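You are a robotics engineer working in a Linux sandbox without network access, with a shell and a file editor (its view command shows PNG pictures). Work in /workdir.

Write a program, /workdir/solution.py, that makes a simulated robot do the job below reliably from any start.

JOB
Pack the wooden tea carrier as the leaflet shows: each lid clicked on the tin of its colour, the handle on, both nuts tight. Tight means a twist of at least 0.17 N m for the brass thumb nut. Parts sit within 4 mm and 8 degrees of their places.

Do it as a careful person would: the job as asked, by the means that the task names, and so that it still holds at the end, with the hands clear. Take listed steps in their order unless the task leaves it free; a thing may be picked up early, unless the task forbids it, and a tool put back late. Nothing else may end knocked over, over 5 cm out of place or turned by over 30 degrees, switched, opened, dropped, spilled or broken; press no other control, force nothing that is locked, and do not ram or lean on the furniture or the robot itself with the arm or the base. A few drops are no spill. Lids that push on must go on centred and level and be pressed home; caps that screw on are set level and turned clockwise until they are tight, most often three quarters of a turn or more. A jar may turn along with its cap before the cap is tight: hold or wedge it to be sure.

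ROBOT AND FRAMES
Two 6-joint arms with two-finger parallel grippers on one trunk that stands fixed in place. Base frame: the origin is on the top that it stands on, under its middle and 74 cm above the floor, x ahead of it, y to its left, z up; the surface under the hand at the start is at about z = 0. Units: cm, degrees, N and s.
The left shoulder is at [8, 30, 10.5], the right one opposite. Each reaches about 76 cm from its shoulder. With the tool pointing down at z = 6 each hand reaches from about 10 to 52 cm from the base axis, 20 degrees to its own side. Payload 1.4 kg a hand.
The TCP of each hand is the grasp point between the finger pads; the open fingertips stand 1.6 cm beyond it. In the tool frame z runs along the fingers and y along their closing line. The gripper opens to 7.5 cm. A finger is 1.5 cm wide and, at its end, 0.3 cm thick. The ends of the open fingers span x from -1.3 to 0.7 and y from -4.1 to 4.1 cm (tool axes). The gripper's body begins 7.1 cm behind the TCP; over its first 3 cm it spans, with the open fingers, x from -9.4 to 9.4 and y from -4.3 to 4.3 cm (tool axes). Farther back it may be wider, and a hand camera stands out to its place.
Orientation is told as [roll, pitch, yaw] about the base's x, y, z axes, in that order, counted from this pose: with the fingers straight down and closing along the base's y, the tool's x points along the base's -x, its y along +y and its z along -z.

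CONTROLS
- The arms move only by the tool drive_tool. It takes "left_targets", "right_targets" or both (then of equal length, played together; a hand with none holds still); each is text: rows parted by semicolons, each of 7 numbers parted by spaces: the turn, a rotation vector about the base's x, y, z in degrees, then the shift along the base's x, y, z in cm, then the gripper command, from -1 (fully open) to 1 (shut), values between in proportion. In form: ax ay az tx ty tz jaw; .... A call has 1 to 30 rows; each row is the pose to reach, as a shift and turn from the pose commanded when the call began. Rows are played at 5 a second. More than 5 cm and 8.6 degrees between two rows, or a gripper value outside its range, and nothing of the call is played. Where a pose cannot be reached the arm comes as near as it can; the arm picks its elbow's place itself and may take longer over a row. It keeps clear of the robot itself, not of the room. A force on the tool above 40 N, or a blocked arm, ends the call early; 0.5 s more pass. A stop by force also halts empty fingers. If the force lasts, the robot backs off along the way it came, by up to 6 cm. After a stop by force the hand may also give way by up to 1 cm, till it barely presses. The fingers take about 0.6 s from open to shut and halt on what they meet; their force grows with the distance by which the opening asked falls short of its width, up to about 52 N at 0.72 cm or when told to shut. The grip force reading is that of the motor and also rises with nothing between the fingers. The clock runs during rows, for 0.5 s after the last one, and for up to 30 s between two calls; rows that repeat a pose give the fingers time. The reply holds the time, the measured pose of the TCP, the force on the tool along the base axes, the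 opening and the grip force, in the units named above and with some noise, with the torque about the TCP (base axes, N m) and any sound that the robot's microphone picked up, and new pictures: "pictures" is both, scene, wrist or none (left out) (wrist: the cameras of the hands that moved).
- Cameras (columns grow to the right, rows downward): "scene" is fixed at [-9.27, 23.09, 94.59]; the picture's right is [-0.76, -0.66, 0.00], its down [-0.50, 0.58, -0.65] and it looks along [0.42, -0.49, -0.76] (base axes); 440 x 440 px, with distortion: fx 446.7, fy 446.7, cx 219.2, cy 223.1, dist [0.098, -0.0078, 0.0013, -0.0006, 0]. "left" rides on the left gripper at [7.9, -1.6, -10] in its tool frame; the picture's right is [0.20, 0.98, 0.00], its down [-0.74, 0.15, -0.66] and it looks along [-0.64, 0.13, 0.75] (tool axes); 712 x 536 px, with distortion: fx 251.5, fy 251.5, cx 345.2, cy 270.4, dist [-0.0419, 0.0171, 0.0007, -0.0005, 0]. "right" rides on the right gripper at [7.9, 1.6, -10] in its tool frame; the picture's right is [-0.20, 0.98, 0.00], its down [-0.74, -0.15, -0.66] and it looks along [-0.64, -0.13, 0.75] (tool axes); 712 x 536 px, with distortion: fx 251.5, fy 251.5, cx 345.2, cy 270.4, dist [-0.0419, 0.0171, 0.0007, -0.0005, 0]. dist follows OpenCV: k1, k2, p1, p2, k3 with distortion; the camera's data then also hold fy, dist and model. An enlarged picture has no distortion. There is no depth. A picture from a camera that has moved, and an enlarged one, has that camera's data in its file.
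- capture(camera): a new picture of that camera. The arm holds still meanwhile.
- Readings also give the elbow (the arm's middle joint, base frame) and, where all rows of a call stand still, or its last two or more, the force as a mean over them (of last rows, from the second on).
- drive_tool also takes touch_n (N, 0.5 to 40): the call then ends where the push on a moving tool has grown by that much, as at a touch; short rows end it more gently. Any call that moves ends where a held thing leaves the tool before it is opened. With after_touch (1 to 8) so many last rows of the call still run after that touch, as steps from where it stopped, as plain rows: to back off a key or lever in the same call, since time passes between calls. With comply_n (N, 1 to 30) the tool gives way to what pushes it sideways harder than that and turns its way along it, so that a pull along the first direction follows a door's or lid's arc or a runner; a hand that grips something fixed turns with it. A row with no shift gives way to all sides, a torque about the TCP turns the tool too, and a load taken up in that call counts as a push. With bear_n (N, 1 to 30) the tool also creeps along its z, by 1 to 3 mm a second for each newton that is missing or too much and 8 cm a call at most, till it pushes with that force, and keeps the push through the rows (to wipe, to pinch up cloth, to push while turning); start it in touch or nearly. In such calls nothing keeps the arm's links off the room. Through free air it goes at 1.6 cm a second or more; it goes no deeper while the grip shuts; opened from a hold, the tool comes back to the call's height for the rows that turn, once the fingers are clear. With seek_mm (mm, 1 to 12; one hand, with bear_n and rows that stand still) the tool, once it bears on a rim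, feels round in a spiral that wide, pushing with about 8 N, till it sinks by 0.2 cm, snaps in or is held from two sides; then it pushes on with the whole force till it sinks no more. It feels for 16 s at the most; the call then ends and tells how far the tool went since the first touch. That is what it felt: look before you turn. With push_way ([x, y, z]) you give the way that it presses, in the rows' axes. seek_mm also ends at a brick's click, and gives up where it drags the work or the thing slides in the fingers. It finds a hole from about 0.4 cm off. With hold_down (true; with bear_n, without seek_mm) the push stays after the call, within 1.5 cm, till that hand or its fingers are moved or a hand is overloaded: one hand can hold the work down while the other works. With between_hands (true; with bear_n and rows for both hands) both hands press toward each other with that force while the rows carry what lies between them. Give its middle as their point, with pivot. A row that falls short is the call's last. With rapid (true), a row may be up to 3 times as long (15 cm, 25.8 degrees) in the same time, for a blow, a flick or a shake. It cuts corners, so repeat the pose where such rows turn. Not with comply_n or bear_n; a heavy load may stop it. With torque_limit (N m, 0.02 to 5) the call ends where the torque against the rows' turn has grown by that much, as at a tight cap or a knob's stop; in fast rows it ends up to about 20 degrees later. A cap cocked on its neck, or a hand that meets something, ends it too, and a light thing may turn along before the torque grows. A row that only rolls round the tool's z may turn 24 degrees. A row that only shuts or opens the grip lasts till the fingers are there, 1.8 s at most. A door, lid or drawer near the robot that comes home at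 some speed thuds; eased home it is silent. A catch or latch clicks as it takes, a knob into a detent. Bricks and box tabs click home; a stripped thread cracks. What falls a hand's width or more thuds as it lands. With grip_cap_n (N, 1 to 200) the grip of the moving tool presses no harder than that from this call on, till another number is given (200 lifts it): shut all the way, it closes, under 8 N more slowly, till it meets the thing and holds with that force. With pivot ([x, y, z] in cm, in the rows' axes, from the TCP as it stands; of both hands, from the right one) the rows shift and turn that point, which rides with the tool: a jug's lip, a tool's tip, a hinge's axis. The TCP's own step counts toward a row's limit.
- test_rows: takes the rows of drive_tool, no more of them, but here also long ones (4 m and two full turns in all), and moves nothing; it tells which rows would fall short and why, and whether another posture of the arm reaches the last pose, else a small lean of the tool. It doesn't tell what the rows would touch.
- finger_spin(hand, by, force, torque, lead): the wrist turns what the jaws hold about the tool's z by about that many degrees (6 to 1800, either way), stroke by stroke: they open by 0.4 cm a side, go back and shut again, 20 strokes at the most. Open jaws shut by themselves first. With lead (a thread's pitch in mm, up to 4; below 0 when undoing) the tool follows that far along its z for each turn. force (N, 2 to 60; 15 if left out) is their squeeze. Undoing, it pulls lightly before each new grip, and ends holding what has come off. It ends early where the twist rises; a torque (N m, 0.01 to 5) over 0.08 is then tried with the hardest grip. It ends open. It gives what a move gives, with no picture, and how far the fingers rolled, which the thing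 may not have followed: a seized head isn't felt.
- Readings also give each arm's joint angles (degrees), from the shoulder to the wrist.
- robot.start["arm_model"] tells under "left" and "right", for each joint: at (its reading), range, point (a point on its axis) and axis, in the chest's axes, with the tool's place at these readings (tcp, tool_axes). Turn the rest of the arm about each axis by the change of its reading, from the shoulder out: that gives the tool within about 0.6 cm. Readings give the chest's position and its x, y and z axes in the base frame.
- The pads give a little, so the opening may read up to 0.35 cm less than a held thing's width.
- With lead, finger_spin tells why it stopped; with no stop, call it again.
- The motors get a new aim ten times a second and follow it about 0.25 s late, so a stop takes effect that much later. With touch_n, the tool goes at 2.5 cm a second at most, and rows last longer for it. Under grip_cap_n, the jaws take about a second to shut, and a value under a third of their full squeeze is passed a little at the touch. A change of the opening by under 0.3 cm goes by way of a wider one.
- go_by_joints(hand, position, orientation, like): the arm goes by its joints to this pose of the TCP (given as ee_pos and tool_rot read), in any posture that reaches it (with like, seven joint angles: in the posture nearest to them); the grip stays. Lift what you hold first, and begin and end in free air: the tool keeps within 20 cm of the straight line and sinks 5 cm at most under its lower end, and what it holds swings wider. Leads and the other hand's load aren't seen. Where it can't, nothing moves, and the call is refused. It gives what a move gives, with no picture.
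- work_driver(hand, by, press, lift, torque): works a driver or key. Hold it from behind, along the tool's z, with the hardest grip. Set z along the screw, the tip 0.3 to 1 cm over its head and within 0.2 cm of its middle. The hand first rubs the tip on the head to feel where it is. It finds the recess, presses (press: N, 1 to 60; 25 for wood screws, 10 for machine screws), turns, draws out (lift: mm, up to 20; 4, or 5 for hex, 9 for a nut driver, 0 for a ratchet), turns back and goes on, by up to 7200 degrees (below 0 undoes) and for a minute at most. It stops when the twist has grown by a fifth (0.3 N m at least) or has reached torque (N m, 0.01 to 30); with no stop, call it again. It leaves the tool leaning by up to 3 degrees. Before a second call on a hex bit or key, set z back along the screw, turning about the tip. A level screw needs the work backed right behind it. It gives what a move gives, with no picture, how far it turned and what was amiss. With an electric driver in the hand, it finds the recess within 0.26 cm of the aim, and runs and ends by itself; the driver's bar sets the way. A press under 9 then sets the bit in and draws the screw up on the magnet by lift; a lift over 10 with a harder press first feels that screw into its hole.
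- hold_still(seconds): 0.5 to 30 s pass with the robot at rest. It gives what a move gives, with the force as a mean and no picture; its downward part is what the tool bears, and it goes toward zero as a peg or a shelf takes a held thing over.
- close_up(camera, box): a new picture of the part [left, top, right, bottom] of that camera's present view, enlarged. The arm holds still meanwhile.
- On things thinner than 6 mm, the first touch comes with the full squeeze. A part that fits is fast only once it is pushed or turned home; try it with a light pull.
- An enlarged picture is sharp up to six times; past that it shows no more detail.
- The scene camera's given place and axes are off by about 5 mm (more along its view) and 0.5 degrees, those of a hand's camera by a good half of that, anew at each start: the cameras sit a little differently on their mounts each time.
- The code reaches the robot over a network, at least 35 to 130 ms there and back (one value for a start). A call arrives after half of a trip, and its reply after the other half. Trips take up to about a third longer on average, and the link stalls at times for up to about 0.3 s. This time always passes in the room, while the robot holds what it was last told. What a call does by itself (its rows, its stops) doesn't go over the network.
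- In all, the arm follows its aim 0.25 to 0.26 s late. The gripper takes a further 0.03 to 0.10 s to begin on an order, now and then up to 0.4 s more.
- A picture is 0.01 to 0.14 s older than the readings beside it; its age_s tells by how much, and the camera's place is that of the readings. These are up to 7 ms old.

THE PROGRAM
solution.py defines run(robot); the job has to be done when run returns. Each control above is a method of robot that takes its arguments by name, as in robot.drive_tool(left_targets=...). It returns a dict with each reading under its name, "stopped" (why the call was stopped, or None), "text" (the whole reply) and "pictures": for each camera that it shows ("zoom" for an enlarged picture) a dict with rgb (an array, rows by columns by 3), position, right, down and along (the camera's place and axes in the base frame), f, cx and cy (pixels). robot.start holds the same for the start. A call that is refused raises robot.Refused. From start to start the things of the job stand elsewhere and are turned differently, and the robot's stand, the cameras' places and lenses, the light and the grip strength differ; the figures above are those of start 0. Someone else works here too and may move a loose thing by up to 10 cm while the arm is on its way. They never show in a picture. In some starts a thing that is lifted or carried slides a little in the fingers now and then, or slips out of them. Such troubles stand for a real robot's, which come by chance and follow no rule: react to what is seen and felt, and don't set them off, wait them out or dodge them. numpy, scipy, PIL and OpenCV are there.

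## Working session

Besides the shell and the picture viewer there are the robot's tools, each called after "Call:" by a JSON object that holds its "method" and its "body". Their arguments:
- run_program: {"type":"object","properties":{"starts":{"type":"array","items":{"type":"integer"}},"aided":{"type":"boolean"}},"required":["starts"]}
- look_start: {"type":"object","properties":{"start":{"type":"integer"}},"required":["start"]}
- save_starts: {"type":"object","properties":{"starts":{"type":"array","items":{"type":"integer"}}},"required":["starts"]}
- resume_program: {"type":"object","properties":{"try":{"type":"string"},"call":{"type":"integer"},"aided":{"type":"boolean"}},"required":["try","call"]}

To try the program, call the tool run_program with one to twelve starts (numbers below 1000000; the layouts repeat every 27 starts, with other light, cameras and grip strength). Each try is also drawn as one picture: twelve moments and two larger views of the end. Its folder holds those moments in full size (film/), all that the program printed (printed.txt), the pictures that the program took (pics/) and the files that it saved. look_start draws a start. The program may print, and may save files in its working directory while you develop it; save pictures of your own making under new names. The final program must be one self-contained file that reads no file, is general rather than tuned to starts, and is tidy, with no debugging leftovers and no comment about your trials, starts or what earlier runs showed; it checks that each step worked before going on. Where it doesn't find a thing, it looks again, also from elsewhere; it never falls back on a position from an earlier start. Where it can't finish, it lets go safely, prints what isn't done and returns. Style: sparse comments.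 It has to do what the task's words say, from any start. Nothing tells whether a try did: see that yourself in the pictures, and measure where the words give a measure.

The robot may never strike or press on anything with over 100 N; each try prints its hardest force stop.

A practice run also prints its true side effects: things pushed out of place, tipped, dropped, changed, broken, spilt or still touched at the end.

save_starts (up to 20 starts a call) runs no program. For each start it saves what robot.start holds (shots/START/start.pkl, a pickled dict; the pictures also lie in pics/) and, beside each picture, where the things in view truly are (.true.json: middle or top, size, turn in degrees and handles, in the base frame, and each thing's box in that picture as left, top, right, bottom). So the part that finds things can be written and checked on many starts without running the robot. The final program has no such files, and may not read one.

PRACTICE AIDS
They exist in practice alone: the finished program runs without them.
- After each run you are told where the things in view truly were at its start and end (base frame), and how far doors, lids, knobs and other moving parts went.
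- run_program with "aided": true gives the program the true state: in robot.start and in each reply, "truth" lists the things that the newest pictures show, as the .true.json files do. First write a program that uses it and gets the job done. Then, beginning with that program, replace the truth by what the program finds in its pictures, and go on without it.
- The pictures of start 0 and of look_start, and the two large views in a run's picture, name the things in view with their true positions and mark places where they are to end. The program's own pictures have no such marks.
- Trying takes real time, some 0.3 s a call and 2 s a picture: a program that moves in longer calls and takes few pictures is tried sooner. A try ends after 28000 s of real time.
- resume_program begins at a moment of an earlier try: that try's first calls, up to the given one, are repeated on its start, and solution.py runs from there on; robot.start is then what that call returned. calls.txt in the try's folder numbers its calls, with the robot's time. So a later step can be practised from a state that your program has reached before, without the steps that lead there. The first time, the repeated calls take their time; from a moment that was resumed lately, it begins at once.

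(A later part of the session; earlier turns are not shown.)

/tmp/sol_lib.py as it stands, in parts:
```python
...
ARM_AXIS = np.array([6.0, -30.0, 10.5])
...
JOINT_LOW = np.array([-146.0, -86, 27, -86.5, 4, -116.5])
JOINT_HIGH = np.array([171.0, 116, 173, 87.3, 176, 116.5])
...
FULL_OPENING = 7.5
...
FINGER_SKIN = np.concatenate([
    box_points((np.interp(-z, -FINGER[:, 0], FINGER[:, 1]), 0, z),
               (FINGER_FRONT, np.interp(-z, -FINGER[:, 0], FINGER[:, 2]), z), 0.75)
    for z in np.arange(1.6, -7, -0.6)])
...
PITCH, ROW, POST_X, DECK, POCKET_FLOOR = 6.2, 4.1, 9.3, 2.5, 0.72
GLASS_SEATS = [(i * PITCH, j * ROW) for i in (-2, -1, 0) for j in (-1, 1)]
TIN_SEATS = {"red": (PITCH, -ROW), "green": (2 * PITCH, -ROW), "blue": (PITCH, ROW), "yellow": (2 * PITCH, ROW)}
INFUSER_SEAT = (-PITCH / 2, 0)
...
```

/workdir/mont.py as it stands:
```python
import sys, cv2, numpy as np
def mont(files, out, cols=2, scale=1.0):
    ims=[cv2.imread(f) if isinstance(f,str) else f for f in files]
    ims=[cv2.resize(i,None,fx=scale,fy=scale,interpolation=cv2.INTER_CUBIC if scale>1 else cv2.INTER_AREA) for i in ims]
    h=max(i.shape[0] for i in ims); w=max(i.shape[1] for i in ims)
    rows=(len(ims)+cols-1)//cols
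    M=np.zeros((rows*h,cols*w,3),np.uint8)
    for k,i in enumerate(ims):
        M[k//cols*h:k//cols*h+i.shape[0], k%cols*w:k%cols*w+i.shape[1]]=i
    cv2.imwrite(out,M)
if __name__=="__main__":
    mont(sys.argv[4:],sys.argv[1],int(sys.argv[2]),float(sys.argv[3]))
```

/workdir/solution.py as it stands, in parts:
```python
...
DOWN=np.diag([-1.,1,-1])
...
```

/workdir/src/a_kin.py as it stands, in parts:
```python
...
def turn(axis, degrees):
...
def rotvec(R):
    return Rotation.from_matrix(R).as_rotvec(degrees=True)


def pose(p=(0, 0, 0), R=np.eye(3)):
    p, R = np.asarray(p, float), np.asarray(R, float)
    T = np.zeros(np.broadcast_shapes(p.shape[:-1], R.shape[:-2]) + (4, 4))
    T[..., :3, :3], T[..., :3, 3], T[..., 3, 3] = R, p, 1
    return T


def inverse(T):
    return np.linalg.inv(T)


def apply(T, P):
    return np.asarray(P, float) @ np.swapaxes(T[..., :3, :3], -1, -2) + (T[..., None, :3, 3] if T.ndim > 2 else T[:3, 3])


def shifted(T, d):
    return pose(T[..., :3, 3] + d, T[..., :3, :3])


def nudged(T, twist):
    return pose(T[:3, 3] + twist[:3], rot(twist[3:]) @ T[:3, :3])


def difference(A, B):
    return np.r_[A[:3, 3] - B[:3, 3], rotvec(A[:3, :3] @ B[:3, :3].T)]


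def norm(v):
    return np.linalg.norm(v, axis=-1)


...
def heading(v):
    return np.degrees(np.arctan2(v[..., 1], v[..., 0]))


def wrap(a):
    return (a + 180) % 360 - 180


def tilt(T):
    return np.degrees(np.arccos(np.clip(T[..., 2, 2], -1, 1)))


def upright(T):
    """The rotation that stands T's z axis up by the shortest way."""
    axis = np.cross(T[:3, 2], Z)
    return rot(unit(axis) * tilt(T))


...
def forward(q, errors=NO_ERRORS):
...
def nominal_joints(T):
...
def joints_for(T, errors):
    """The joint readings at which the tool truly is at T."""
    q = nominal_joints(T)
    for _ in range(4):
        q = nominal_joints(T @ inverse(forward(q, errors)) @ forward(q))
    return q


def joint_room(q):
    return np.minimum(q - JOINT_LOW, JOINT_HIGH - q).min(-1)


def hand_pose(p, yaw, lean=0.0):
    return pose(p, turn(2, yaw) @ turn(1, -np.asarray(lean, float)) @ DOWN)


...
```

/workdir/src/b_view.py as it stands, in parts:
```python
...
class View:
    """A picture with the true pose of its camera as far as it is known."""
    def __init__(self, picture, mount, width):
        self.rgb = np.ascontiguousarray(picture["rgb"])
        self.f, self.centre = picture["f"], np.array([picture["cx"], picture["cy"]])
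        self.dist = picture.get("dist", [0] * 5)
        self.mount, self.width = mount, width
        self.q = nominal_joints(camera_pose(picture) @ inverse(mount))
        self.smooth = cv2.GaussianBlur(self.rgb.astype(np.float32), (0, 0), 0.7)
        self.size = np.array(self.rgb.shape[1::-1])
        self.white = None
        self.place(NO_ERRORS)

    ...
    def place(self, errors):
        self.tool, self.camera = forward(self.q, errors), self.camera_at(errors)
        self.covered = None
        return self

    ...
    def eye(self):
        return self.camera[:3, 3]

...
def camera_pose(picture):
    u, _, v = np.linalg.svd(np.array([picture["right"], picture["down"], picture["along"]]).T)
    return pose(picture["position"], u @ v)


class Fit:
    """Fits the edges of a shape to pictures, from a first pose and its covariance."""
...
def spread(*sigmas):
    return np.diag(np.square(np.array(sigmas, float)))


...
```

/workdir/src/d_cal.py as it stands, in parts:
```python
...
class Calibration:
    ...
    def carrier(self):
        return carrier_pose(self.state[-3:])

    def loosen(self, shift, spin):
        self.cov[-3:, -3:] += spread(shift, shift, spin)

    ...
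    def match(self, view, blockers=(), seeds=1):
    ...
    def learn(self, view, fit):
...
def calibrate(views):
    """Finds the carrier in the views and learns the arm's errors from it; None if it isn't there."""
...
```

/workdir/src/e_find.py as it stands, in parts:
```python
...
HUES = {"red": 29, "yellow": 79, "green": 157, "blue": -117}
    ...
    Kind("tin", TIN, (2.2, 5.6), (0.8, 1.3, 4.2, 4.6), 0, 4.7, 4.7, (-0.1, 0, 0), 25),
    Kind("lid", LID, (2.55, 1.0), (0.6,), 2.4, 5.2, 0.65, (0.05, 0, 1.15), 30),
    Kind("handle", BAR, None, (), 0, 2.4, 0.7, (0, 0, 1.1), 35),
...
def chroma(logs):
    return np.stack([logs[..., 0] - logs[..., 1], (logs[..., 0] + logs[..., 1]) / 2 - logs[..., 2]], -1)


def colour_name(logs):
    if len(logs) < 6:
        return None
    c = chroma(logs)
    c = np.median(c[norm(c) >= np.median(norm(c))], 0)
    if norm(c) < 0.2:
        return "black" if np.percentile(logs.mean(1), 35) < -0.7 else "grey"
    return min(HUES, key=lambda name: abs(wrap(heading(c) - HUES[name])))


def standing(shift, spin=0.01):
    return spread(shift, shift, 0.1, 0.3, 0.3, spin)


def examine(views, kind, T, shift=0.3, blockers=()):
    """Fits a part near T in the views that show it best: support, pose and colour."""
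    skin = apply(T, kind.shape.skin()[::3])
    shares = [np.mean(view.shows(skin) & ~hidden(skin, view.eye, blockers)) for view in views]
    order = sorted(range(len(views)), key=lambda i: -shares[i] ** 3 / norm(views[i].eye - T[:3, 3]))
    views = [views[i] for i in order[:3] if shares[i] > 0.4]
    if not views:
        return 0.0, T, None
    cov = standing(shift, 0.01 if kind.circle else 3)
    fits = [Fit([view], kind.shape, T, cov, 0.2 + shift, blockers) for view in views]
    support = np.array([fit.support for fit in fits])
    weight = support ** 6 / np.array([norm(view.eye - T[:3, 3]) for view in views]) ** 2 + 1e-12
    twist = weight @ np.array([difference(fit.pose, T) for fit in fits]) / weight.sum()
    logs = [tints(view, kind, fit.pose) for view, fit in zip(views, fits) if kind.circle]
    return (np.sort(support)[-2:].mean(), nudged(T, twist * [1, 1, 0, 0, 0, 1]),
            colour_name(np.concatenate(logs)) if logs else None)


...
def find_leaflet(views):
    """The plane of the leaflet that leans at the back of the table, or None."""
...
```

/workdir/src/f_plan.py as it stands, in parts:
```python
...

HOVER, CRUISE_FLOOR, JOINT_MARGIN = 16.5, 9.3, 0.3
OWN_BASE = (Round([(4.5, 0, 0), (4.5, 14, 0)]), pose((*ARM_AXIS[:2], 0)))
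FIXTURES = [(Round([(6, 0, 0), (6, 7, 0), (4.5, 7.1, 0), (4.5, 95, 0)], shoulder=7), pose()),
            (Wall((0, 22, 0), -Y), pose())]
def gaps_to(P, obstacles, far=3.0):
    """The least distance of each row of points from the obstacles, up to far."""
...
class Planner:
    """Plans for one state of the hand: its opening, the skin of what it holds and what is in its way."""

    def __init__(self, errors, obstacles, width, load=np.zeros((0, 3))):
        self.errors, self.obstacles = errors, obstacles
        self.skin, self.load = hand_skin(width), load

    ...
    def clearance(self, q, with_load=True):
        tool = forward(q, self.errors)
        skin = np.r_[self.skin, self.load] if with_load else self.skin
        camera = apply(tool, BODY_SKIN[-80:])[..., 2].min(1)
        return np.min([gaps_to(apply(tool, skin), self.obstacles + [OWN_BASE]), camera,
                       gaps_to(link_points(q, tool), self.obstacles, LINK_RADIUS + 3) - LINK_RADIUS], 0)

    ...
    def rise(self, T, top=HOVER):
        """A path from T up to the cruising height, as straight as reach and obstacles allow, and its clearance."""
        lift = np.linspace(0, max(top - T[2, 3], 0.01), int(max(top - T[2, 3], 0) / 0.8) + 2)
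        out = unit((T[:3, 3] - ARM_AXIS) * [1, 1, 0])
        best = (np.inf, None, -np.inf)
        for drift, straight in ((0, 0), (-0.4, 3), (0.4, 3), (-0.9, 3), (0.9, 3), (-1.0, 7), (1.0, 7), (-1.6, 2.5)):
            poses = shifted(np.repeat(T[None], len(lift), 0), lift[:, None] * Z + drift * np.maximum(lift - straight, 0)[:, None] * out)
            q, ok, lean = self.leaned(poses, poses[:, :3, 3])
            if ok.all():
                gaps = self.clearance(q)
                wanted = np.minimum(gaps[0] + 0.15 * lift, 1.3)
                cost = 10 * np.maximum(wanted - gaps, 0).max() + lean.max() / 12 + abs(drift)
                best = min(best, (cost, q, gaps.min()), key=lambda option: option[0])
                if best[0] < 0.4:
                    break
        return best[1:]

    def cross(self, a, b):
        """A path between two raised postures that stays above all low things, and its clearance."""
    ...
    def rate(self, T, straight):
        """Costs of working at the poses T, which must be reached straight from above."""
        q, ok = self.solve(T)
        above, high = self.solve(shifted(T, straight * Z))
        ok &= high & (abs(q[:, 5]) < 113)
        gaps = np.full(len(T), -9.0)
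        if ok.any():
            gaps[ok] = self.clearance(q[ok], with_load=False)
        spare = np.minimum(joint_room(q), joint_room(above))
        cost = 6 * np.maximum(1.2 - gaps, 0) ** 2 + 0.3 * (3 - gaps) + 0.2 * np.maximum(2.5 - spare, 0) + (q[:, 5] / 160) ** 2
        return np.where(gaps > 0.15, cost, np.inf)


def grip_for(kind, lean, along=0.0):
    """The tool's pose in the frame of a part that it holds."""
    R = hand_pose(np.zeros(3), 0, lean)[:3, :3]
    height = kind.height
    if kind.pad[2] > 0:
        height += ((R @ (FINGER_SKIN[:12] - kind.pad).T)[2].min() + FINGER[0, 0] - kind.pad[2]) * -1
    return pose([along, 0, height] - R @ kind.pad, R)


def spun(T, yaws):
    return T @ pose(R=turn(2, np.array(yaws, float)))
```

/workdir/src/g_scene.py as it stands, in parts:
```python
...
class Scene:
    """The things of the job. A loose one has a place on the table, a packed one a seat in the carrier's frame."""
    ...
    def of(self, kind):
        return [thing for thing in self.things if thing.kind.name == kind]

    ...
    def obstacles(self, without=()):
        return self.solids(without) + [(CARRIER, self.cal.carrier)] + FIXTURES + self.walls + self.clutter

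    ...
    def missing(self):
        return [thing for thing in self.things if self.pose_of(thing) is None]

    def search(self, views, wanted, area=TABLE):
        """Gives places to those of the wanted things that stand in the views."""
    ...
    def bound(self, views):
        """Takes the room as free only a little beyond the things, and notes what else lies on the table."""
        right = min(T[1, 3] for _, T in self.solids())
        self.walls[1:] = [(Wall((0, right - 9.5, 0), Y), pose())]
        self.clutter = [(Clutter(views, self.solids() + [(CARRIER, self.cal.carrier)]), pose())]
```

View /workdir/v/a.png

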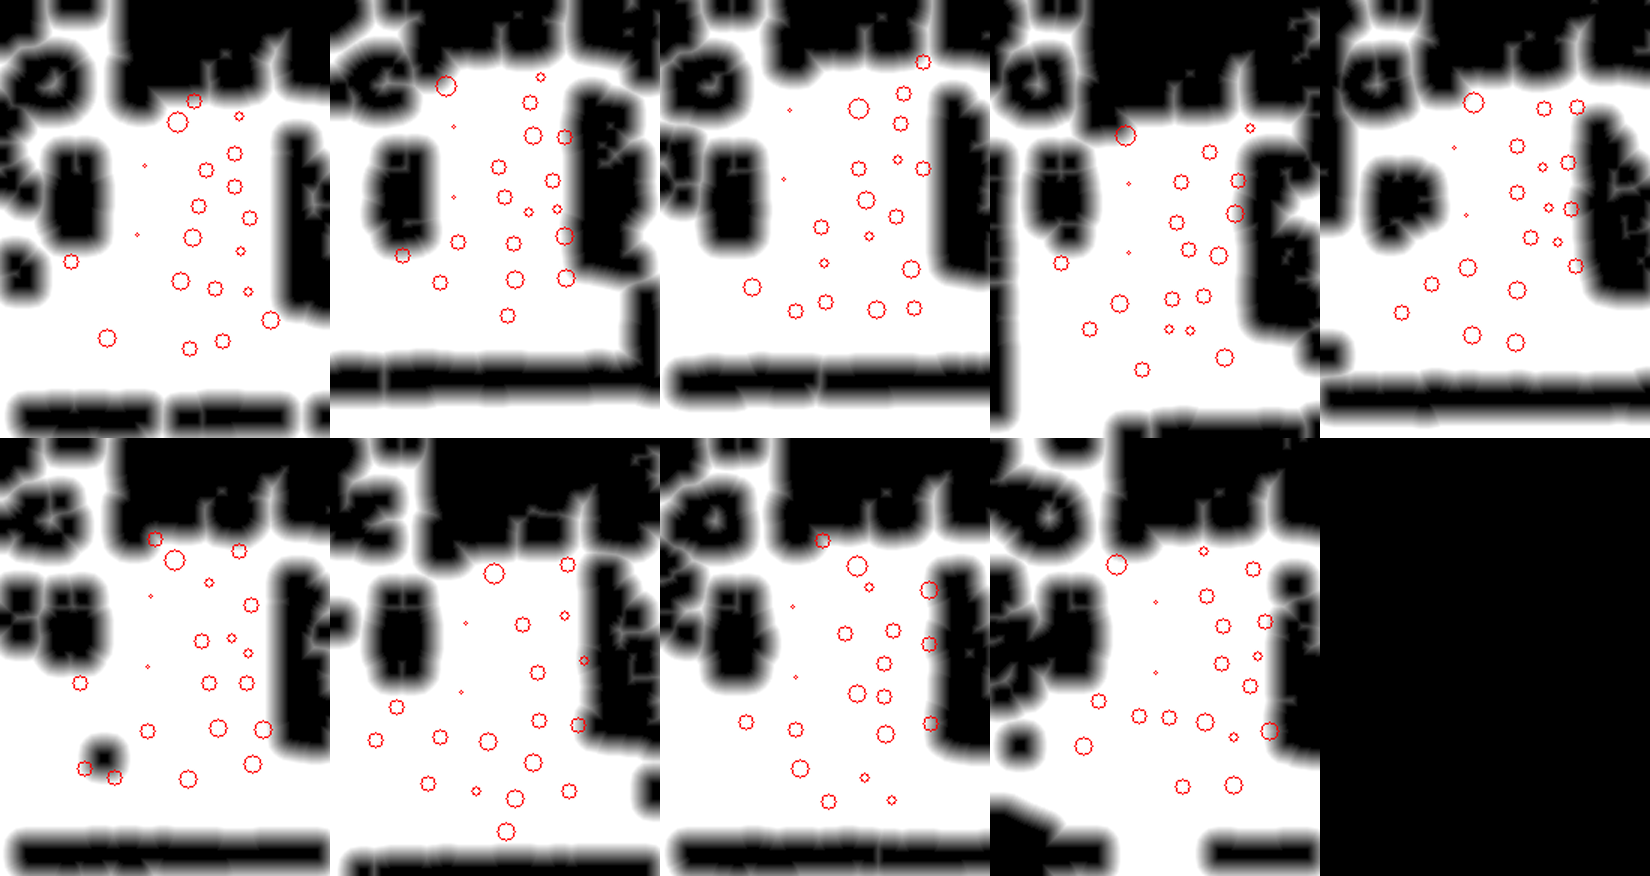

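```bash
cd /workdir && python3 - <<'E'
s=open('src/f_plan.py').read()
old=s[s.index("def grip_for"):]
new='''def grip_for(kind, lean, along=0.0):
    """The tool's pose in the frame of a part that it holds; the fingertips stay above the part's foot."""
    R = hand_pose(np.zeros(3), 0, lean)[:3, :3]
    tips = ((FINGER_SKIN - kind.pad) @ R[2]).min()
    return pose([along, 0, max(kind.height, TIP_GAP - tips)] - R @ kind.pad, R)


def spun(T, yaws):
    return T @ pose(R=turn(2, np.array(yaws, float)))
'''
s=s.replace(old,new).replace("HOVER, CRUISE_FLOOR, JOINT_MARGIN = 16.5, 9.3, 0.3","HOVER, CRUISE_FLOOR, JOINT_MARGIN, TIP_GAP = 16.5, 9.3, 0.3, 0.22")
s=s.replace('''    def __init__(self, errors, obstacles, width, load=np.zeros((0, 3))):
        self.errors, self.obstacles = errors, obstacles
''','''    def __init__(self, scene, without, width, load=np.zeros((0, 3))):
        self.errors, self.obstacles, self.clutter = scene.cal.errors, scene.obstacles(without), scene.clutter
''')
s=s.replace('''        gaps = np.full(len(T), -9.0)
        if ok.any():
            gaps[ok] = self.clearance(q[ok], with_load=False)
        spare = np.minimum(joint_room(q), joint_room(above))
        cost = 6 * np.maximum(1.2 - gaps, 0) ** 2 + 0.3 * (3 - gaps) + 0.2 * np.maximum(2.5 - spare, 0) + (q[:, 5] / 160) ** 2
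        return np.where(gaps > 0.15, cost, np.inf)
''','''        gaps, free = np.full(len(T), -9.0), np.zeros(len(T))
        if ok.any():
            gaps[ok] = self.clearance(q[ok], with_load=False)
            free[ok] = gaps_to(apply(T[ok], self.skin[::2]), self.clutter, 1.0)
        spare = np.minimum(joint_room(q), joint_room(above))
        cost = (5 * np.maximum(1.1 - gaps, 0) ** 2 + 0.2 * (3 - gaps) + 0.8 * (1 - free)
                + 0.2 * np.maximum(2.5 - spare, 0) + (q[:, 5] / 160) ** 2)
        return np.where(gaps > 0.1, cost, np.inf)

    def choose(self, T, straight, extra=0.0):
        """The best of these working poses: its cost, the pose and the path up from it."""
        cost, best = self.rate(T, straight) + extra, (np.inf, None, None)
        for i in np.argsort(cost)[:6]:
            if cost[i] >= best[0]:
                break
            path, penalty = self.rise(T[i])
            best = min(best, (cost[i] + penalty, T[i], path), key=lambda option: option[0])
            if penalty < 1.2:
                break
        return best
''')
s=s.replace('''as straight as reach and obstacles allow, and its clearance."""''','''as straight as reach and obstacles allow, and its cost."""''')
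s=s.replace("best = (np.inf, None, -np.inf)\n        for drift","best = (None, np.inf)\n        for drift")
s=s.replace('''                cost = 10 * np.maximum(wanted - gaps, 0).max() + lean.max() / 12 + abs(drift)
                best = min(best, (cost, q, gaps.min()), key=lambda option: option[0])
                if best[0] < 0.4:
                    break
        return best[1:]
''','''                cost = 8 * np.maximum(wanted - gaps, 0).max() + lean.max() / 18 + abs(drift) / 2
                best = min(best, (q, cost if gaps.min() > min(gaps[0] - 0.1, 0.1) else np.inf), key=lambda option: option[1])
                if best[1] < 0.5:
                    break
        return best
''')
open('src/f_plan.py','w').write(s)
s=open('src/g_scene.py').read()
s=s.replace(" + FIXTURES + self.walls + self.clutter"," + FIXTURES + self.walls")
open('src/g_scene.py','w').write(s)
s=open('src/e_find.py').read()
s=s.replace("5.2, 0.65, (0.05","5.2, 0.6, (0.05")
open('src/e_find.py','w').write(s)
s=open('src/b_view.py').read()
s=s.replace('''        self.q = nominal_joints(camera_pose(picture) @ inverse(mount))
''','''        self.q = nominal_joints(camera_pose(picture) @ inverse(mount))
        self.number = picture.get("number")  #DBG
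''')
open('src/b_view.py','w').write(s)
E
cat > src/h_arm.py <<'E'


# ---------------------------------------------------------------- moving

class Mishap(Exception):
    """A step went wrong and may be tried again."""


class Arm:
    def __init__(self, robot, scene):
        self.robot, self.scene = robot, scene
        model = robot.start["arm_model"]["right"]
        tool = pose(np.add(model["tcp"], robot.start["chest position"]), np.transpose(model["tool_axes"]))
        self.mount = inverse(tool) @ camera_pose(robot.start["pictures"]["right"])
        self.jaw, self.sounds = -1.0, ""
        self.take(robot.start)

    def take(self, reply):
        R = Rotation.from_euler("xyz", reply["right_tool_rot"], degrees=True).as_matrix()
        self.read = pose(reply["right_ee_pos"], R @ DOWN)
        self.q = nominal_joints(self.read)
        self.width, self.stopped = reply["right_grip_width"], reply.get("stopped")
        self.force, self.torque = np.array(reply["right_force"]), np.array(reply["right_wrist_torque"])
        self.reply = reply

    @property
    def tool(self):
        return forward(self.q, self.scene.cal.errors)

    def joints(self, T):
        return np.clip(joints_for(T, self.scene.cal.errors), JOINT_LOW, JOINT_HIGH)

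    def drive(self, poses, **options):
        """Plays poses of the readings' frame; each is sent as a step from where the tool is read to be."""
        origin = self.read
        for i in range(0, len(poses), 30):
            steps = [difference(T, origin) for T in poses[i:i + 30]]
            rows = ";".join(" ".join(f"{x:.3f}" for x in (*s[3:], *s[:3], self.jaw)) for s in steps)
            self.take(self.robot.drive_tool(right_targets=rows, **options))
            if self.stopped:
                break
            origin = poses[i:i + 30][-1]

    def follow(self, *legs, rest=1, **options):
        """Moves through legs of (joint path, cm a row), easing into and out of each."""
        poses, q = [], self.q
        for path, step in legs:
            path = np.vstack([q, path])
            knots = np.arange(len(path))
            fine = np.linspace(0, knots[-1], 8 * len(path) + 30)
            Q = np.array([np.interp(fine, knots, column) for column in path.T]).T
            T = forward(Q)
            turns = norm(rotvec(T[1:, :3, :3] @ np.swapaxes(T[:-1, :3, :3], 1, 2)))
            along = np.r_[0, np.cumsum(np.maximum(norm(np.diff(T[:, :3, 3], axis=0)), turns / 2.1) + 1e-9)]
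            count = int(1.3 * along[-1] / step) + 1
            pace = np.minimum(1, np.minimum(np.arange(count) + 1, count - np.arange(count)) / 2.5)
            while along[-1] * pace.max() / pace.sum() > step:
                pace = np.insert(pace, len(pace) // 2, pace.max())
            marks = along[-1] * np.cumsum(pace) / pace.sum()
            poses += list(forward(np.array([np.interp(marks, along, column) for column in Q.T]).T))
            q = path[-1]
        self.drive(poses + poses[-1:] * rest, **options)

    def line(self, T):
        """The joint path of a straight move to T."""
        now = self.tool
        gap = difference(T, now)
        return self.joints(np.array([nudged(now, gap * s) for s in np.linspace(0, 1, int(norm(gap[:3])) + 2)[1:]]))

    def settle(self, T, tolerance=0.04):
        for _ in range(5):
            gap = difference(self.read, forward(self.joints(T)))
            note("      settle", gap)  #DBG
            if self.stopped or norm(gap[:2]) < tolerance and abs(gap[2]) < 2 * tolerance and norm(gap[3:]) < 0.5:
                break
            self.follow((self.line(T), 1.0), rest=0)

    def open(self, width):
        self.jaw = 1 - 2 * min(width, FULL_OPENING) / FULL_OPENING
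        self.drive([self.read])

    def shut(self, force):
        self.jaw = 1.0
        self.drive([self.read], grip_cap_n=force)

    def look(self):
        picture = self.robot.capture(camera="right")["pictures"]["right"]
        return View(picture, self.mount, self.width).place(self.scene.cal.errors)
E
cat > src/i_job.py <<'E'


# ---------------------------------------------------------------- the job

FAST, CARRY, SLOW = 3.8, 2.8, 1.6
NEAR_LOOKS = [(azimuth, -20, 104, 86, 90, 0) for azimuth in (-95, -60, -25, 12, 50)]
FAR_LOOKS = [(azimuth, 10, 68, 86, 90, 0) for azimuth in (35, 5, -25, -55)]
HIGH_LOOKS = [(-50, 15, 64, 86, 55, 100), (-10, 12, 68, 86, 60, 100), (25, 12, 68, 86, 70, 105),
              (25, 12, 68, 86, 120, -100), (-15, 12, 68, 86, 115, -105), (-50, 12, 68, 86, 115, -105)]
YAWS = np.arange(0, 360, 7.5)
LEANS = (0, 4, 8, 12, 16, 20, 25, 30, 35, 40, 45)
RELEASE_GAP, PICK_GAP = 0.35, 0.75


class Job:
    def __init__(self, robot):
        self.scene = Scene()
        self.arm = Arm(robot, self.scene)
        self.held, self.grip = None, None

    # ------------------------------------------------------------ getting about

    def planner(self, without=(), width=None):
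        load = apply(self.grip, self.held.shape.skin()) if self.held else np.zeros((0, 3))
        return Planner(self.scene, [self.held, *without], width or self.arm.width, load)

    def move(self, *legs, **options):
        self.arm.follow(*legs, **options)
        self.check_hold()
        if self.arm.stopped and "touch_n" not in options:
            raise Mishap(f"the arm was stopped ({self.arm.stopped})")

    def check_hold(self):
        if self.held and self.arm.width < self.held.kind.width - 1.6:
            thing, self.held = self.held, None
            thing.place = None
            raise Mishap(f"the {thing.name} slipped out")

    def travel(self, q, planner=None):
        """Goes up to the cruising height, then over to q."""
        planner, legs, start = planner or self.planner(), [], self.arm.q
        if self.arm.tool[2, 3] < HOVER - 1:
            path = planner.rise(self.arm.tool)[0]
            if path is None:
                path = self.arm.line(shifted(self.arm.tool, (HOVER - self.arm.tool[2, 3]) * Z))
            legs, start = [(path[1:], SLOW)], path[-1]
        path, gap = planner.cross(start, np.array(q, float))
        note("   cross gap", round(gap, 2))  #DBG
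        self.move(*legs, (path[1:], CARRY if self.held else FAST))

    # ------------------------------------------------------------ looking

    def survey(self):
        arm, scene = self.arm, self.scene
        arm.follow(([arm.q + [0, -3, -14, 0, 0, 0] + (86 - arm.q[3]) / 2 * np.eye(6)[3]], SLOW))
        views = []
        for q in NEAR_LOOKS + FAR_LOOKS:
            self.move(([q], FAST))
            views.append(arm.look())
        scene.cal = calibrate(views)
        leaflet = find_leaflet([view.place(scene.cal.errors) for view in views[2:]])
        scene.walls = [(leaflet, pose())]
        for q in HIGH_LOOKS:
            if self.planner().clearance(np.array([q], float))[0] > 2.9:
                self.travel(q)
                views.append(arm.look())
                self.track_carrier(views[-1])
        views = [view.place(scene.cal.errors) for view in views]
        scene.search(views, scene.missing())
        scene.bound(views)
        note("survey", scene.cal.state, leaflet.point, leaflet.normal, len(views), [t.name for t in scene.missing()])  #DBG

    def track_carrier(self, view):
        """The carrier's pose as this view has it, or None; it also improves the calibration."""
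        scene = self.scene
        blockers = scene.blockers([self.held])[:-1] + ([(self.held.shape, view.tool @ self.grip)] if self.held else [])
        scene.cal.loosen(0.03, 0.05)
        fit = scene.cal.match(view, blockers)
        note("   carrier", view.number, round(fit.support, 2), fit.count, difference(fit.pose, scene.cal.carrier), np.sqrt(np.diag(fit.cov)))  #DBG
        if fit.support < 0.55 or fit.count < 50:
            return None
        relative = inverse(view.camera) @ fit.pose
        scene.cal.learn(view, fit)
        return view.place(scene.cal.errors).camera @ relative

    def locate(self, thing):
        """Looks where a loose thing is now; True if it is about where it was."""
        view, scene = self.arm.look(), self.scene
        support, T, colour = examine([view], thing.kind, thing.place, 0.3, scene.blockers([thing]))
        note("   locate", view.number, thing.name, round(support, 2), colour, difference(T, thing.place))  #DBG
        if support > 0.55 and colour == thing.colour:
            thing.place = T
            return True
        old, thing.place = thing.place[:2, 3], None
        scene.search([view], [thing], (old - 15, old + 15))
        return False

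    def track_grip(self, view):
        """Measures how the held thing sits in the fingers."""
        thing, R = self.held, view.tool[:3, :3]
        axes = np.kron(np.eye(2), R)
        cov = axes @ spread(0.25, 0.12, 0.25, 0.7, 2.5, 0.01 if thing.kind.circle else 1) @ axes.T
        T = view.tool @ self.grip
        lever = np.eye(6)
        lever[:3, 3:] = np.radians(np.cross(np.eye(3), T[:3, 3] - apply(view.tool, thing.kind.pad))).T
        fit = Fit([view], thing.shape, T, lever @ cov @ lever.T, 0.4)
        note("   grip", view.number, round(fit.support, 2), fit.count, axes.T @ difference(fit.pose, T), np.sqrt(np.diag(fit.cov)))  #DBG
        if fit.support > 0.45:
            self.grip = inverse(view.tool) @ fit.pose
        return fit.support > 0.45

    # ------------------------------------------------------------ picking

    def poses_around(self, thing, T, grip):
        return spun(T, YAWS if thing.kind.circle else (0, 180)) @ grip

    def plan_pick(self, thing, seat):
        """The best grasp from which the thing can also be set on the seat: its cost, the pose and the path up."""
        picker = self.planner([thing], thing.kind.width + 2 * PICK_GAP)
        best = (np.inf, None, None)
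        for lean in LEANS:
            if lean / 12 > best[0]:
                break
            grip = grip_for(thing.kind, lean)
            picker.load = apply(inverse(grip), thing.shape.skin())
            cost, T, path = picker.choose(self.poses_around(thing, thing.place, grip), 2.0)
            if cost + lean / 12 < best[0] and seat is not None:
                cost += self.plan_put(thing, grip, seat)[0]
            best = min(best, (cost + lean / 12, T, path), key=lambda option: option[0])
        return best

    def plan_put(self, thing, grip, seat):
        putter = self.planner([thing], thing.kind.width + 2 * RELEASE_GAP)
        skin = thing.shape.skin()
        putter.load = apply(inverse(grip), skin[skin[:, 2] > 2.2])
        return putter.choose(self.poses_around(thing, seat, grip), 2.8)

    def pick(self, thing, plan):
        arm, (cost, T, path) = self.arm, plan
        grip = inverse(thing.place) @ T
        note("pick", thing.name, thing.place[:2, 3], "cost", round(cost, 2), "q", path[0].round(), path[-1].round())  #DBG
        arm.jaw = 1 - 2 * min(thing.kind.width + 2 * PICK_GAP, FULL_OPENING) / FULL_OPENING
        self.travel(path[-1])
        if not self.locate(thing):
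            raise Mishap(f"the {thing.name} was moved")
        heights = forward(path, self.scene.cal.errors)[:, 2, 3]
        above = heights >= min(thing.shape.height + 2.6, heights[-1])
        self.move((path[above][::-1], SLOW))
        if not self.locate(thing):
            raise Mishap(f"the {thing.name} was moved")
        T = thing.place @ grip
        self.move((arm.line(shifted(T, 0.5 * Z)), 1.0), touch_n=8)
        if arm.stopped:
            raise Mishap(f"the fingers met something at the {thing.name}")
        arm.settle(T, 0.06)
        self.grip = inverse(arm.tool) @ thing.place
        arm.shut(thing.kind.force)
        note("   shut", arm.width, arm.reply["right_grip_force"], "grip", self.grip[:3, 3])  #DBG
        if abs(arm.width - thing.kind.width + 0.15) > 0.5:
            arm.open(thing.kind.width + 2 * PICK_GAP)
            raise Mishap(f"the {thing.name} wasn't gripped")
        centre = apply(self.grip, thing.kind.height * Z)
        self.held, self.grip = thing, shifted(self.grip, -centre[1] * Y)

    # ------------------------------------------------------------ putting

    def tool_for(self, target):
        """The tool's pose that stands the held thing at the target with the least turn."""
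        now = self.arm.tool @ self.grip
        R = upright(now) @ now[:3, :3]
        if not self.held.kind.circle:
            R = turn(2, (heading(target[:3, 0]) - heading(R[:, 0]) + 90) % 180 - 90) @ R
        return pose(target[:3, 3], R) @ inverse(self.grip)

    def approach(self, seat, height):
        """Brings the held thing to this height above its seat, which is given in the carrier's frame."""
        arm, scene = self.arm, self.scene
        cost, T, path = self.plan_put(self.held, inverse(self.grip), scene.cal.carrier @ seat)
        note("put", self.held.name, "cost", round(cost, 2), "q", path[0].round(), path[-1].round())  #DBG
        self.travel(path[-1])
        view = arm.look()
        self.track_grip(view)
        self.track_carrier(view)
        cost, T, path = self.plan_put(self.held, inverse(self.grip), scene.cal.carrier @ seat)
        above = forward(path, scene.cal.errors)[:, 2, 3] >= min(T[2, 3] + height, HOVER - 0.1)
        self.move((self.planner().cross(arm.q, path[-1])[0], CARRY), (path[above][::-1], SLOW))

    def sight(self, seat):
        """The seat's pose as seen now, together with the held thing."""
        view = self.arm.look()
        seen = self.track_carrier(view)
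        self.track_grip(view)
        return (self.scene.cal.carrier if seen is None else seen) @ seat

    def insert(self, seat):
        arm, depth = self.arm, DECK - POCKET_FLOOR
        self.approach(seat, depth + 0.9)
        for _ in range(3):
            target = self.sight(seat)
            T = self.tool_for(target)
            gap = difference(arm.tool @ self.grip, target)
            note("   aligned", gap[:3], tilt(arm.tool @ self.grip))  #DBG
            if norm(gap[:2]) < 0.06 and gap[2] < depth + 0.5:
                break
            arm.settle(shifted(T, (depth + 0.35) * Z))
        self.move((arm.line(shifted(T, -0.1 * Z)), 0.4), touch_n=6)
        gap = difference(arm.tool, T)
        note("   inserted", gap, arm.stopped, arm.force)  #DBG
        if gap[2] > 0.5:
            raise Mishap("it didn't go in")
        self.release(seat)

    def release(self, seat):
        thing, self.held = self.held, None
        self.arm.open(self.arm.width + 0.15 + 2 * RELEASE_GAP)
        thing.seat = seat
        path = self.planner([thing]).rise(self.arm.tool)[0]
        self.move((path[1:], SLOW))
        view = self.arm.look()
        seen = self.track_carrier(view)
        fit = Fit([view], thing.shape, seen @ seat, spread(.15, .15, .3, 1.5, 1.5, .01), 0.3, self.scene.blockers([thing]))
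        note("   seated", view.number, round(fit.support, 2), fit.count, difference(fit.pose, seen @ seat))  #DBG

    def pack(self, thing, seat):
        plan = self.plan_pick(thing, self.scene.cal.carrier @ seat)
        self.pick(thing, plan)
        self.insert(seat)

    def work(self):
        self.survey()
        scene = self.scene
        self.pack(scene.of("infuser")[0], pose((*INFUSER_SEAT, POCKET_FLOOR)))
        glasses = sorted(scene.of("glass"), key=lambda t: norm(t.place[:2, 3] - ARM_AXIS[:2]))
        for glass, seat in zip(glasses, GLASS_SEATS[::-1]):
            self.pack(glass, pose((*seat, POCKET_FLOOR)))
        for tin in scene.of("tin"):
            self.pack(tin, pose((*TIN_SEATS[tin.colour], POCKET_FLOOR)))


def run(robot):
    Job(robot).work()
E
cat > devtail.py <<'E'


# ================================================================ dev only
import pickle, time, traceback
np.set_printoptions(precision=2, suppress=True, linewidth=200)
_T0 = time.process_time()
_OUT = []


def note(*a):
    _OUT.append(" ".join(str(x) for x in a))


class Recorder:
    def __init__(self, robot):
        self.robot, self.log, self.start, self.Refused = robot, [], robot.start, robot.Refused
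        self.shots = 0
        self.keep(robot.start, "start", {})

    def keep(self, rep, name, kw):
        e = {k: v for k, v in rep.items() if k != "pictures"}
        e["pictures"] = {c: {k: v for k, v in d.items() if k != "rgb"} for c, d in (rep.get("pictures") or {}).items()}
        for c, d in (rep.get("pictures") or {}).items():
            if c in ("right", "zoom"):
                d["number"] = "#%d" % self.shots
                self.shots += 1
        e.update(call=len(self.log), name=name, kw=kw)
        self.log.append(e)
        lines = [l for l in rep.get("text", "").split("\n") if not l.startswith(("left_", "right_", "time_s", "chest", "right joints"))]
        if lines and name not in ("start", "capture", "close_up") or rep.get("stopped"):
            note("   >> call", e["call"], name, "t", rep.get("time_s"), rep.get("stopped"), "|", " / ".join(lines))
        return rep

    def __getattr__(self, name):
        return lambda **kw: self.keep(getattr(self.robot, name)(**kw), name, kw)


_run = run


def run(robot):
    rec = Recorder(robot)
    try:
        _run(rec)
    except BaseException:
        note(traceback.format_exc())
        print(traceback.format_exc()[-600:])
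    finally:
        pickle.dump(rec.log, open("log.pkl", "wb"))
        open("notes.txt", "w").write("\n".join(_OUT) + "\n")
        print("calls", len(rec.log), "shots", rec.shots, "cpu", round(time.process_time() - _T0))
E
cat > build.py <<'E'
import glob, sys
src = "".join(open(f).read() for f in sorted(glob.glob("/workdir/src/*.py")))
if sys.argv[1:2] == ["final"]:
    src = "".join(l for l in src.splitlines(True) if "#DBG" not in l)
else:
    for f in sys.argv[1:]:
        src += "\n\n" + open(f).read()
    src += open("/workdir/devtail.py").read()
compile(src, "solution.py", "exec")
open("/workdir/solution.py", "w").write(src)
E
python3 build.py && python3 - <<'E'
import sys; sys.path.insert(0,'/workdir')
from dev import *
sc=pickle.load(open('runs/006_start1/scene.pkl','rb'))
class A: width=7.5
j=Job.__new__(Job); j.scene=sc; j.arm=A(); j.held=None
glasses = sorted(sc.of("glass"), key=lambda t: norm(t.place[:2, 3] - ARM_AXIS[:2]))
for th,seat in [(sc.of('infuser')[0],INFUSER_SEAT)]+list(zip(glasses,GLASS_SEATS[::-1]))+[(t,TIN_SEATS[t.colour]) for t in sc.of('tin')]:
    t=time.time(); S=pose((*seat,POCKET_FLOOR)); c,T,path=j.plan_pick(th,sc.cal.carrier@S)
    if T is None: print(th.name,'none'); th.seat=S; continue
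    g=inverse(th.place)@T; c2,T2,p2=j.plan_put(th,g,sc.cal.carrier@S)
    print(th.name,round(norm(th.place[:2,3]-ARM_AXIS[:2])),round(c,2),'lean',round(180-tilt(T)),path[0].round(),path[-1].round(),round(c2,2),p2[0].round(),p2[-1].round(),round(time.time()-t,1)); th.seat=S
E
```

```text
infuser 53 2.48 lean 20 [-28.  55.  42.  63.  91.   2.] [-28.  46.  31.  79.  91.   2.] 0.39 [  9. -29. 141.  48.  92.   7.] [  9. -27. 115.  72.  92.   7.] 0.6
glass 33 0.19 lean 0 [-4. 24. 88. 67. 89. -4.] [-4. 22. 69. 86. 90. -4.] 0.02 [ -7.  -1. 117.  64.  90.  22.] [-6. -2. 97. 84. 90. 22.] 0.3
glass 36 0.89 lean 4 [11. 27. 84. 65. 90. 11.] [11. 27. 61. 87. 90. 11.] 0.31 [  2. -24. 133.  66.  89.  -7.] [  1. -22. 112.  86.  89.  -7.] 0.6
glass 41 2.01 lean 8 [39. 35. 71. 66. 89.  1.] [38. 36. 48. 85. 89.  1.] 1.18 [  8.  -7. 121.  64.  97.  74.] [  8.  -7. 101.  84.  97.  74.] 1.3
glass 43 1.77 lean 4 [ 1. 41. 61. 75. 92. 46.] [ 1. 36. 47. 86. 92. 46.] 0.91 [ 27. -19. 131.  65.  88. -20.] [ 27. -19. 110.  84.  88. -20.] 1.6
glass 44 0.88 lean 0 [10. 45. 55. 80. 89. 70.] [10. 38. 46. 86. 89. 70.] 0.12 [ 31.   6. 109.  64.  89. -31.] [ 31.   6.  89.  84.  89. -31.] 1.0
glass 47 1.18 lean 0 [  -2.   44.   56.   79.   89. -107.] [  -2.   38.   46.   87.   89. -107.] 0.23 [ 48. -10. 124.  65.  89. -44.] [ 47. -10. 104.  85.  89. -44.] 1.0
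red tin 55 5.42 lean 25 [-45.  57.  39.  60.  81. -21.] [-45.  48.  29.  76.  81. -21.] 2.9 [-16. -40. 146.  57. 109.  47.] [-15. -35. 119.  80. 109.  48.] 1.8
green tin 51 2.67 lean 16 [-53.  56.  39.  71.  81. -37.] [-53.  45.  31.  85.  81. -37.] 0.64 [-43. -22. 137.  60. 106.  75.] [-43. -21. 111.  86. 106.  75.] 1.4
blue tin 17 1.36 lean 4 [-96. -15. 134.  56.  92.  16.] [-95. -16. 108.  83.  92.  17.] 1.01 [-10.  -9. 129.  61.  86. -94.] [-10. -10. 104.  86.  86. -94.] 1.0
yellow tin 45 1.1 lean 0 [-37.  51.  49.  79.  90.  46.] [-37.  27.  62.  87.  90.  45.] 0.35 [-35.   6. 115.  59.  90.  16.] [-35.   4.  91.  84.  90.  16.] 1.4
```

Call:
{"method": "run_program", "body": {"starts": [1], "aided": true}}

```text
start 1: the program ran to its end; ended at 75 s after 36 calls; force stops 0; side effects: none; picture: runs/008_start1/film.png
truly, at the start (base frame, cm): wooden tea carrier middle [23.9, -30.5, 6.5], turned -96.0 degrees; tea glass middle [38.1, -4.3, 3.8], turned -114.0 degrees; tea glass middle [41.4, -22.3, 3.8], turned -61.0 degrees; tea glass middle [48.9, -18.2, 3.8], turned 0.0 degrees; tea glass middle [52.7, -35.4, 3.8], turned 115.0 degrees; tea glass middle [39.3, -32.4, 3.8], turned -13.0 degrees; tea glass middle [48.7, -26.8, 3.8], turned -87.0 degrees; red tin middle [45.4, -67.8, 2.9], turned -84.0 degrees; blue tin middle [5.3, -46.9, 2.9], turned -114.0 degrees; green tin middle [36.7, -69.9, 2.9], turned 96.0 degrees; yellow tin middle [43.5, -54.1, 2.9], turned -85.0 degrees; tea infuser middle [52.2, -55.1, 3.9], turned -21.0 degrees; wooden handle bar middle [33.5, -10.0, 0.7], turned 0.0 degrees; red lid middle [34.5, -52.1, 0.6], turned -78.0 degrees; blue lid middle [58.1, -62.5, 0.6], turned -49.0 degrees; green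 lid middle [15.0, -67.3, 0.6], turned 128.0 degrees
truly, at the end (base frame, cm): wooden tea carrier middle [23.9, -30.5, 6.5], turned -96.0 degrees; tea glass middle [38.1, -4.3, 3.8], turned -114.0 degrees; tea glass middle [41.4, -22.3, 3.8], turned -61.0 degrees; tea glass middle [48.9, -18.2, 3.8], turned 0.0 degrees; tea glass middle [52.7, -35.4, 3.8], turned 115.0 degrees; tea glass middle [39.3, -32.4, 3.8], turned -13.0 degrees; tea glass middle [48.7, -26.8, 3.8], turned -87.0 degrees; red tin middle [45.4, -67.8, 2.9], turned -84.0 degrees; blue tin middle [5.3, -46.9, 2.9], turned -114.0 degrees; green tin middle [36.7, -69.9, 2.9], turned 96.0 degrees; yellow tin middle [43.5, -54.1, 2.9], turned -85.0 degrees; tea infuser middle [52.2, -55.1, 3.9], turned -21.0 degrees; wooden handle bar middle [33.5, -10.0, 0.7], turned 0.0 degrees; red lid middle [34.5, -52.1, 0.6], turned -78.0 degrees; blue lid middle [58.1, -62.5, 0.6], turned -49.0 degrees; green lid middle [15.0, -67.3, 0.6], turned 128.0 degrees
ceback (most recent call last):
  File "solution.py", line 1386, in run
    _run(rec)
    ~~~~^^^^^
  File "solution.py", line 1342, in run
    Job(robot).work()
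    ~~~~~~~~~~~~~~~^^
  File "solution.py", line 1333, in work
    self.pack(scene.of("infuser")[0], pose((*INFUSER_SEAT, POCKET_FLOOR)))
    ~~~~~~~~~^^^^^^^^^^^^^^^^^^^^^^^^^^^^^^^^^^^^^^^^^^^^^^^^^^^^^^^^^^^^^
  File "solution.py", line 1327, in pack
    self.pick(thing, plan)
    ~~~~~~~~~^^^^^^^^^^^^^
  File "solution.py", line 1251, in pick
    raise Mishap(f"the {thing.name} was moved")
<run_path>.Mishap: the infuser was moved

calls 37 shots 18 cpu 23
```

```bash
cd /workdir && grep -v cand runs/008_start1/notes.txt | cut -c1-220; wc -l solution.py; ls runs/008_start1/pics | tail -8; python3 mont.py v/a.png 2 1 $(ls runs/008_start1/pics/*right.png | tail -2)
```

```text
   cross gap 3.0
   carrier #10 1.0 500 [ 0.29  0.3   0.23  0.6  -0.56  0.49] [0.07 0.1  0.16 0.33 0.35 0.21]
   cross gap 3.0
   carrier #11 1.0 242 [ 0.08 -0.03 -0.03  0.02  0.06  0.07] [0.1  0.04 0.19 0.38 0.49 0.2 ]
   cross gap 3.0
   carrier #12 0.99 129 [ 0.02 -0.06  0.01  0.1   0.04 -0.02] [0.06 0.08 0.13 0.44 0.44 0.25]
   cross gap 3.0
   carrier #13 1.0 496 [-0.08 -0.28  0.03 -0.09  0.16  0.04] [0.05 0.04 0.1  0.27 0.29 0.16]
   cross gap 3.0
   carrier #14 1.0 132 [-0.03 -0.08 -0.   -0.07  0.15 -0.04] [0.06 0.05 0.12 0.25 0.37 0.15]
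   cross gap 3.0
   carrier #15 0.92 137 [-0.06  0.01 -0.07 -0.09  0.13 -0.02] [0.04 0.13 0.12 0.22 0.35 0.21]
survey [ -0.     0.49   0.28   0.4    0.55   0.19  -0.1   -0.08  -0.22  -0.38  -0.22   0.02  -0.01  -1.09  -0.32  -0.02  -0.03  -0.04   0.04   0.01   0.    -0.25  23.67 -30.54 263.84] [ 67.3  -27.79  12.23] [-0.95 -0.01 
pick infuser [ 52.15 -55.19] cost 2.48 q [-28.  55.  41.  64.  90.   1.] [-28.  47.  29.  80.  91.   1.]
   cross gap 3.0
   locate #16 infuser 0.76 black [ 0.13 -0.04  0.    0.    0.    0.  ]
   locate #17 infuser 0.74 red [-0.03 -0.11  0.    0.    0.    0.  ]
Traceback (most recent call last):
  File "solution.py", line 1386, in run
    _run(rec)
    ~~~~^^^^^
  File "solution.py", line 1342, in run
    Job(robot).work()
    ~~~~~~~~~~~~~~~^^
  File "solution.py", line 1333, in work
    self.pack(scene.of("infuser")[0], pose((*INFUSER_SEAT, POCKET_FLOOR)))
    ~~~~~~~~~^^^^^^^^^^^^^^^^^^^^^^^^^^^^^^^^^^^^^^^^^^^^^^^^^^^^^^^^^^^^^
  File "solution.py", line 1327, in pack
    self.pick(thing, plan)
    ~~~~~~~~~^^^^^^^^^^^^^
  File "solution.py", line 1251, in pick
    raise Mishap(f"the {thing.name} was moved")
<run_path>.Mishap: the infuser was moved

1393 solution.py
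036_right.json
036_right.png
039_right.json
039_right.png
042_right.json
042_right.png
044_right.json
044_right.png
```

View /workdir/v/a.png

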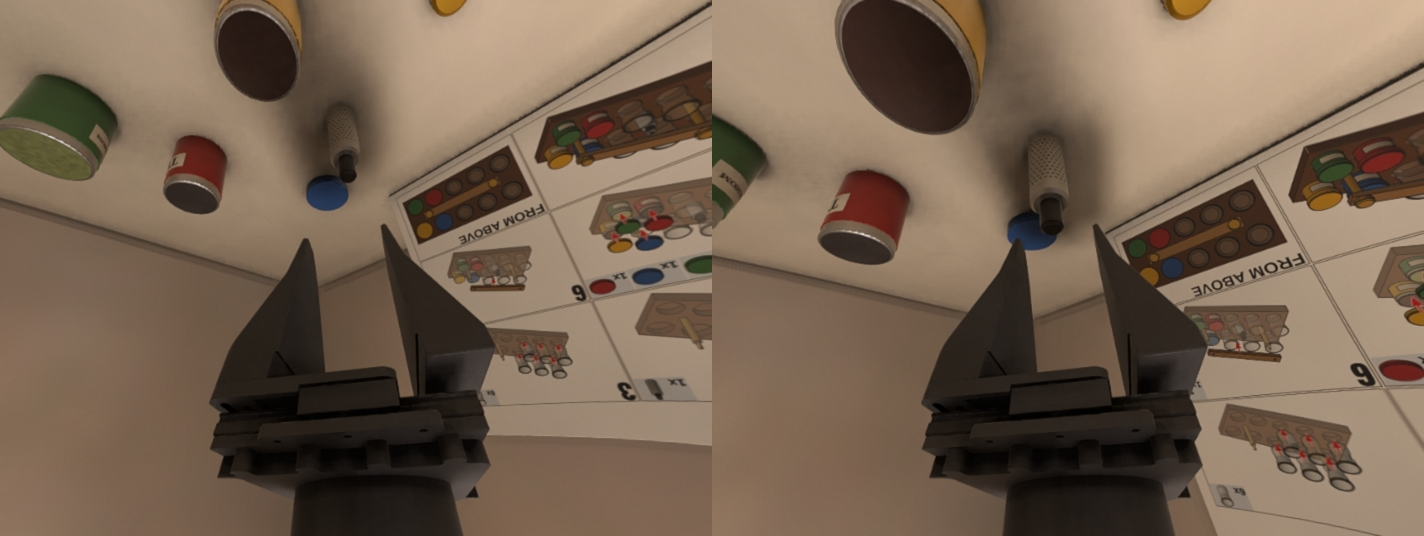

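```bash
cd /workdir && python3 - <<'E'
s=open('src/e_find.py').read()
old=s[s.index("def colour_name"):s.index("def standing")]
new='''def colour_name(logs, kind):
    if len(logs) < 6:
        return None
    if kind.name == "infuser":
        return "black" if np.percentile(logs.mean(1), 35) < -0.7 else None
    c = chroma(logs)
    c = np.median(c[norm(c) >= np.median(norm(c))], 0)
    return min(HUES, key=lambda name: abs(wrap(heading(c) - HUES[name]))) if norm(c) > 0.17 else None


'''
s=s.replace(old,new).replace("colour_name(np.concatenate(logs))","colour_name(np.concatenate(logs), kind)")
open('src/e_find.py','w').write(s)
E
python3 build.py
```

```text
(no output)
```

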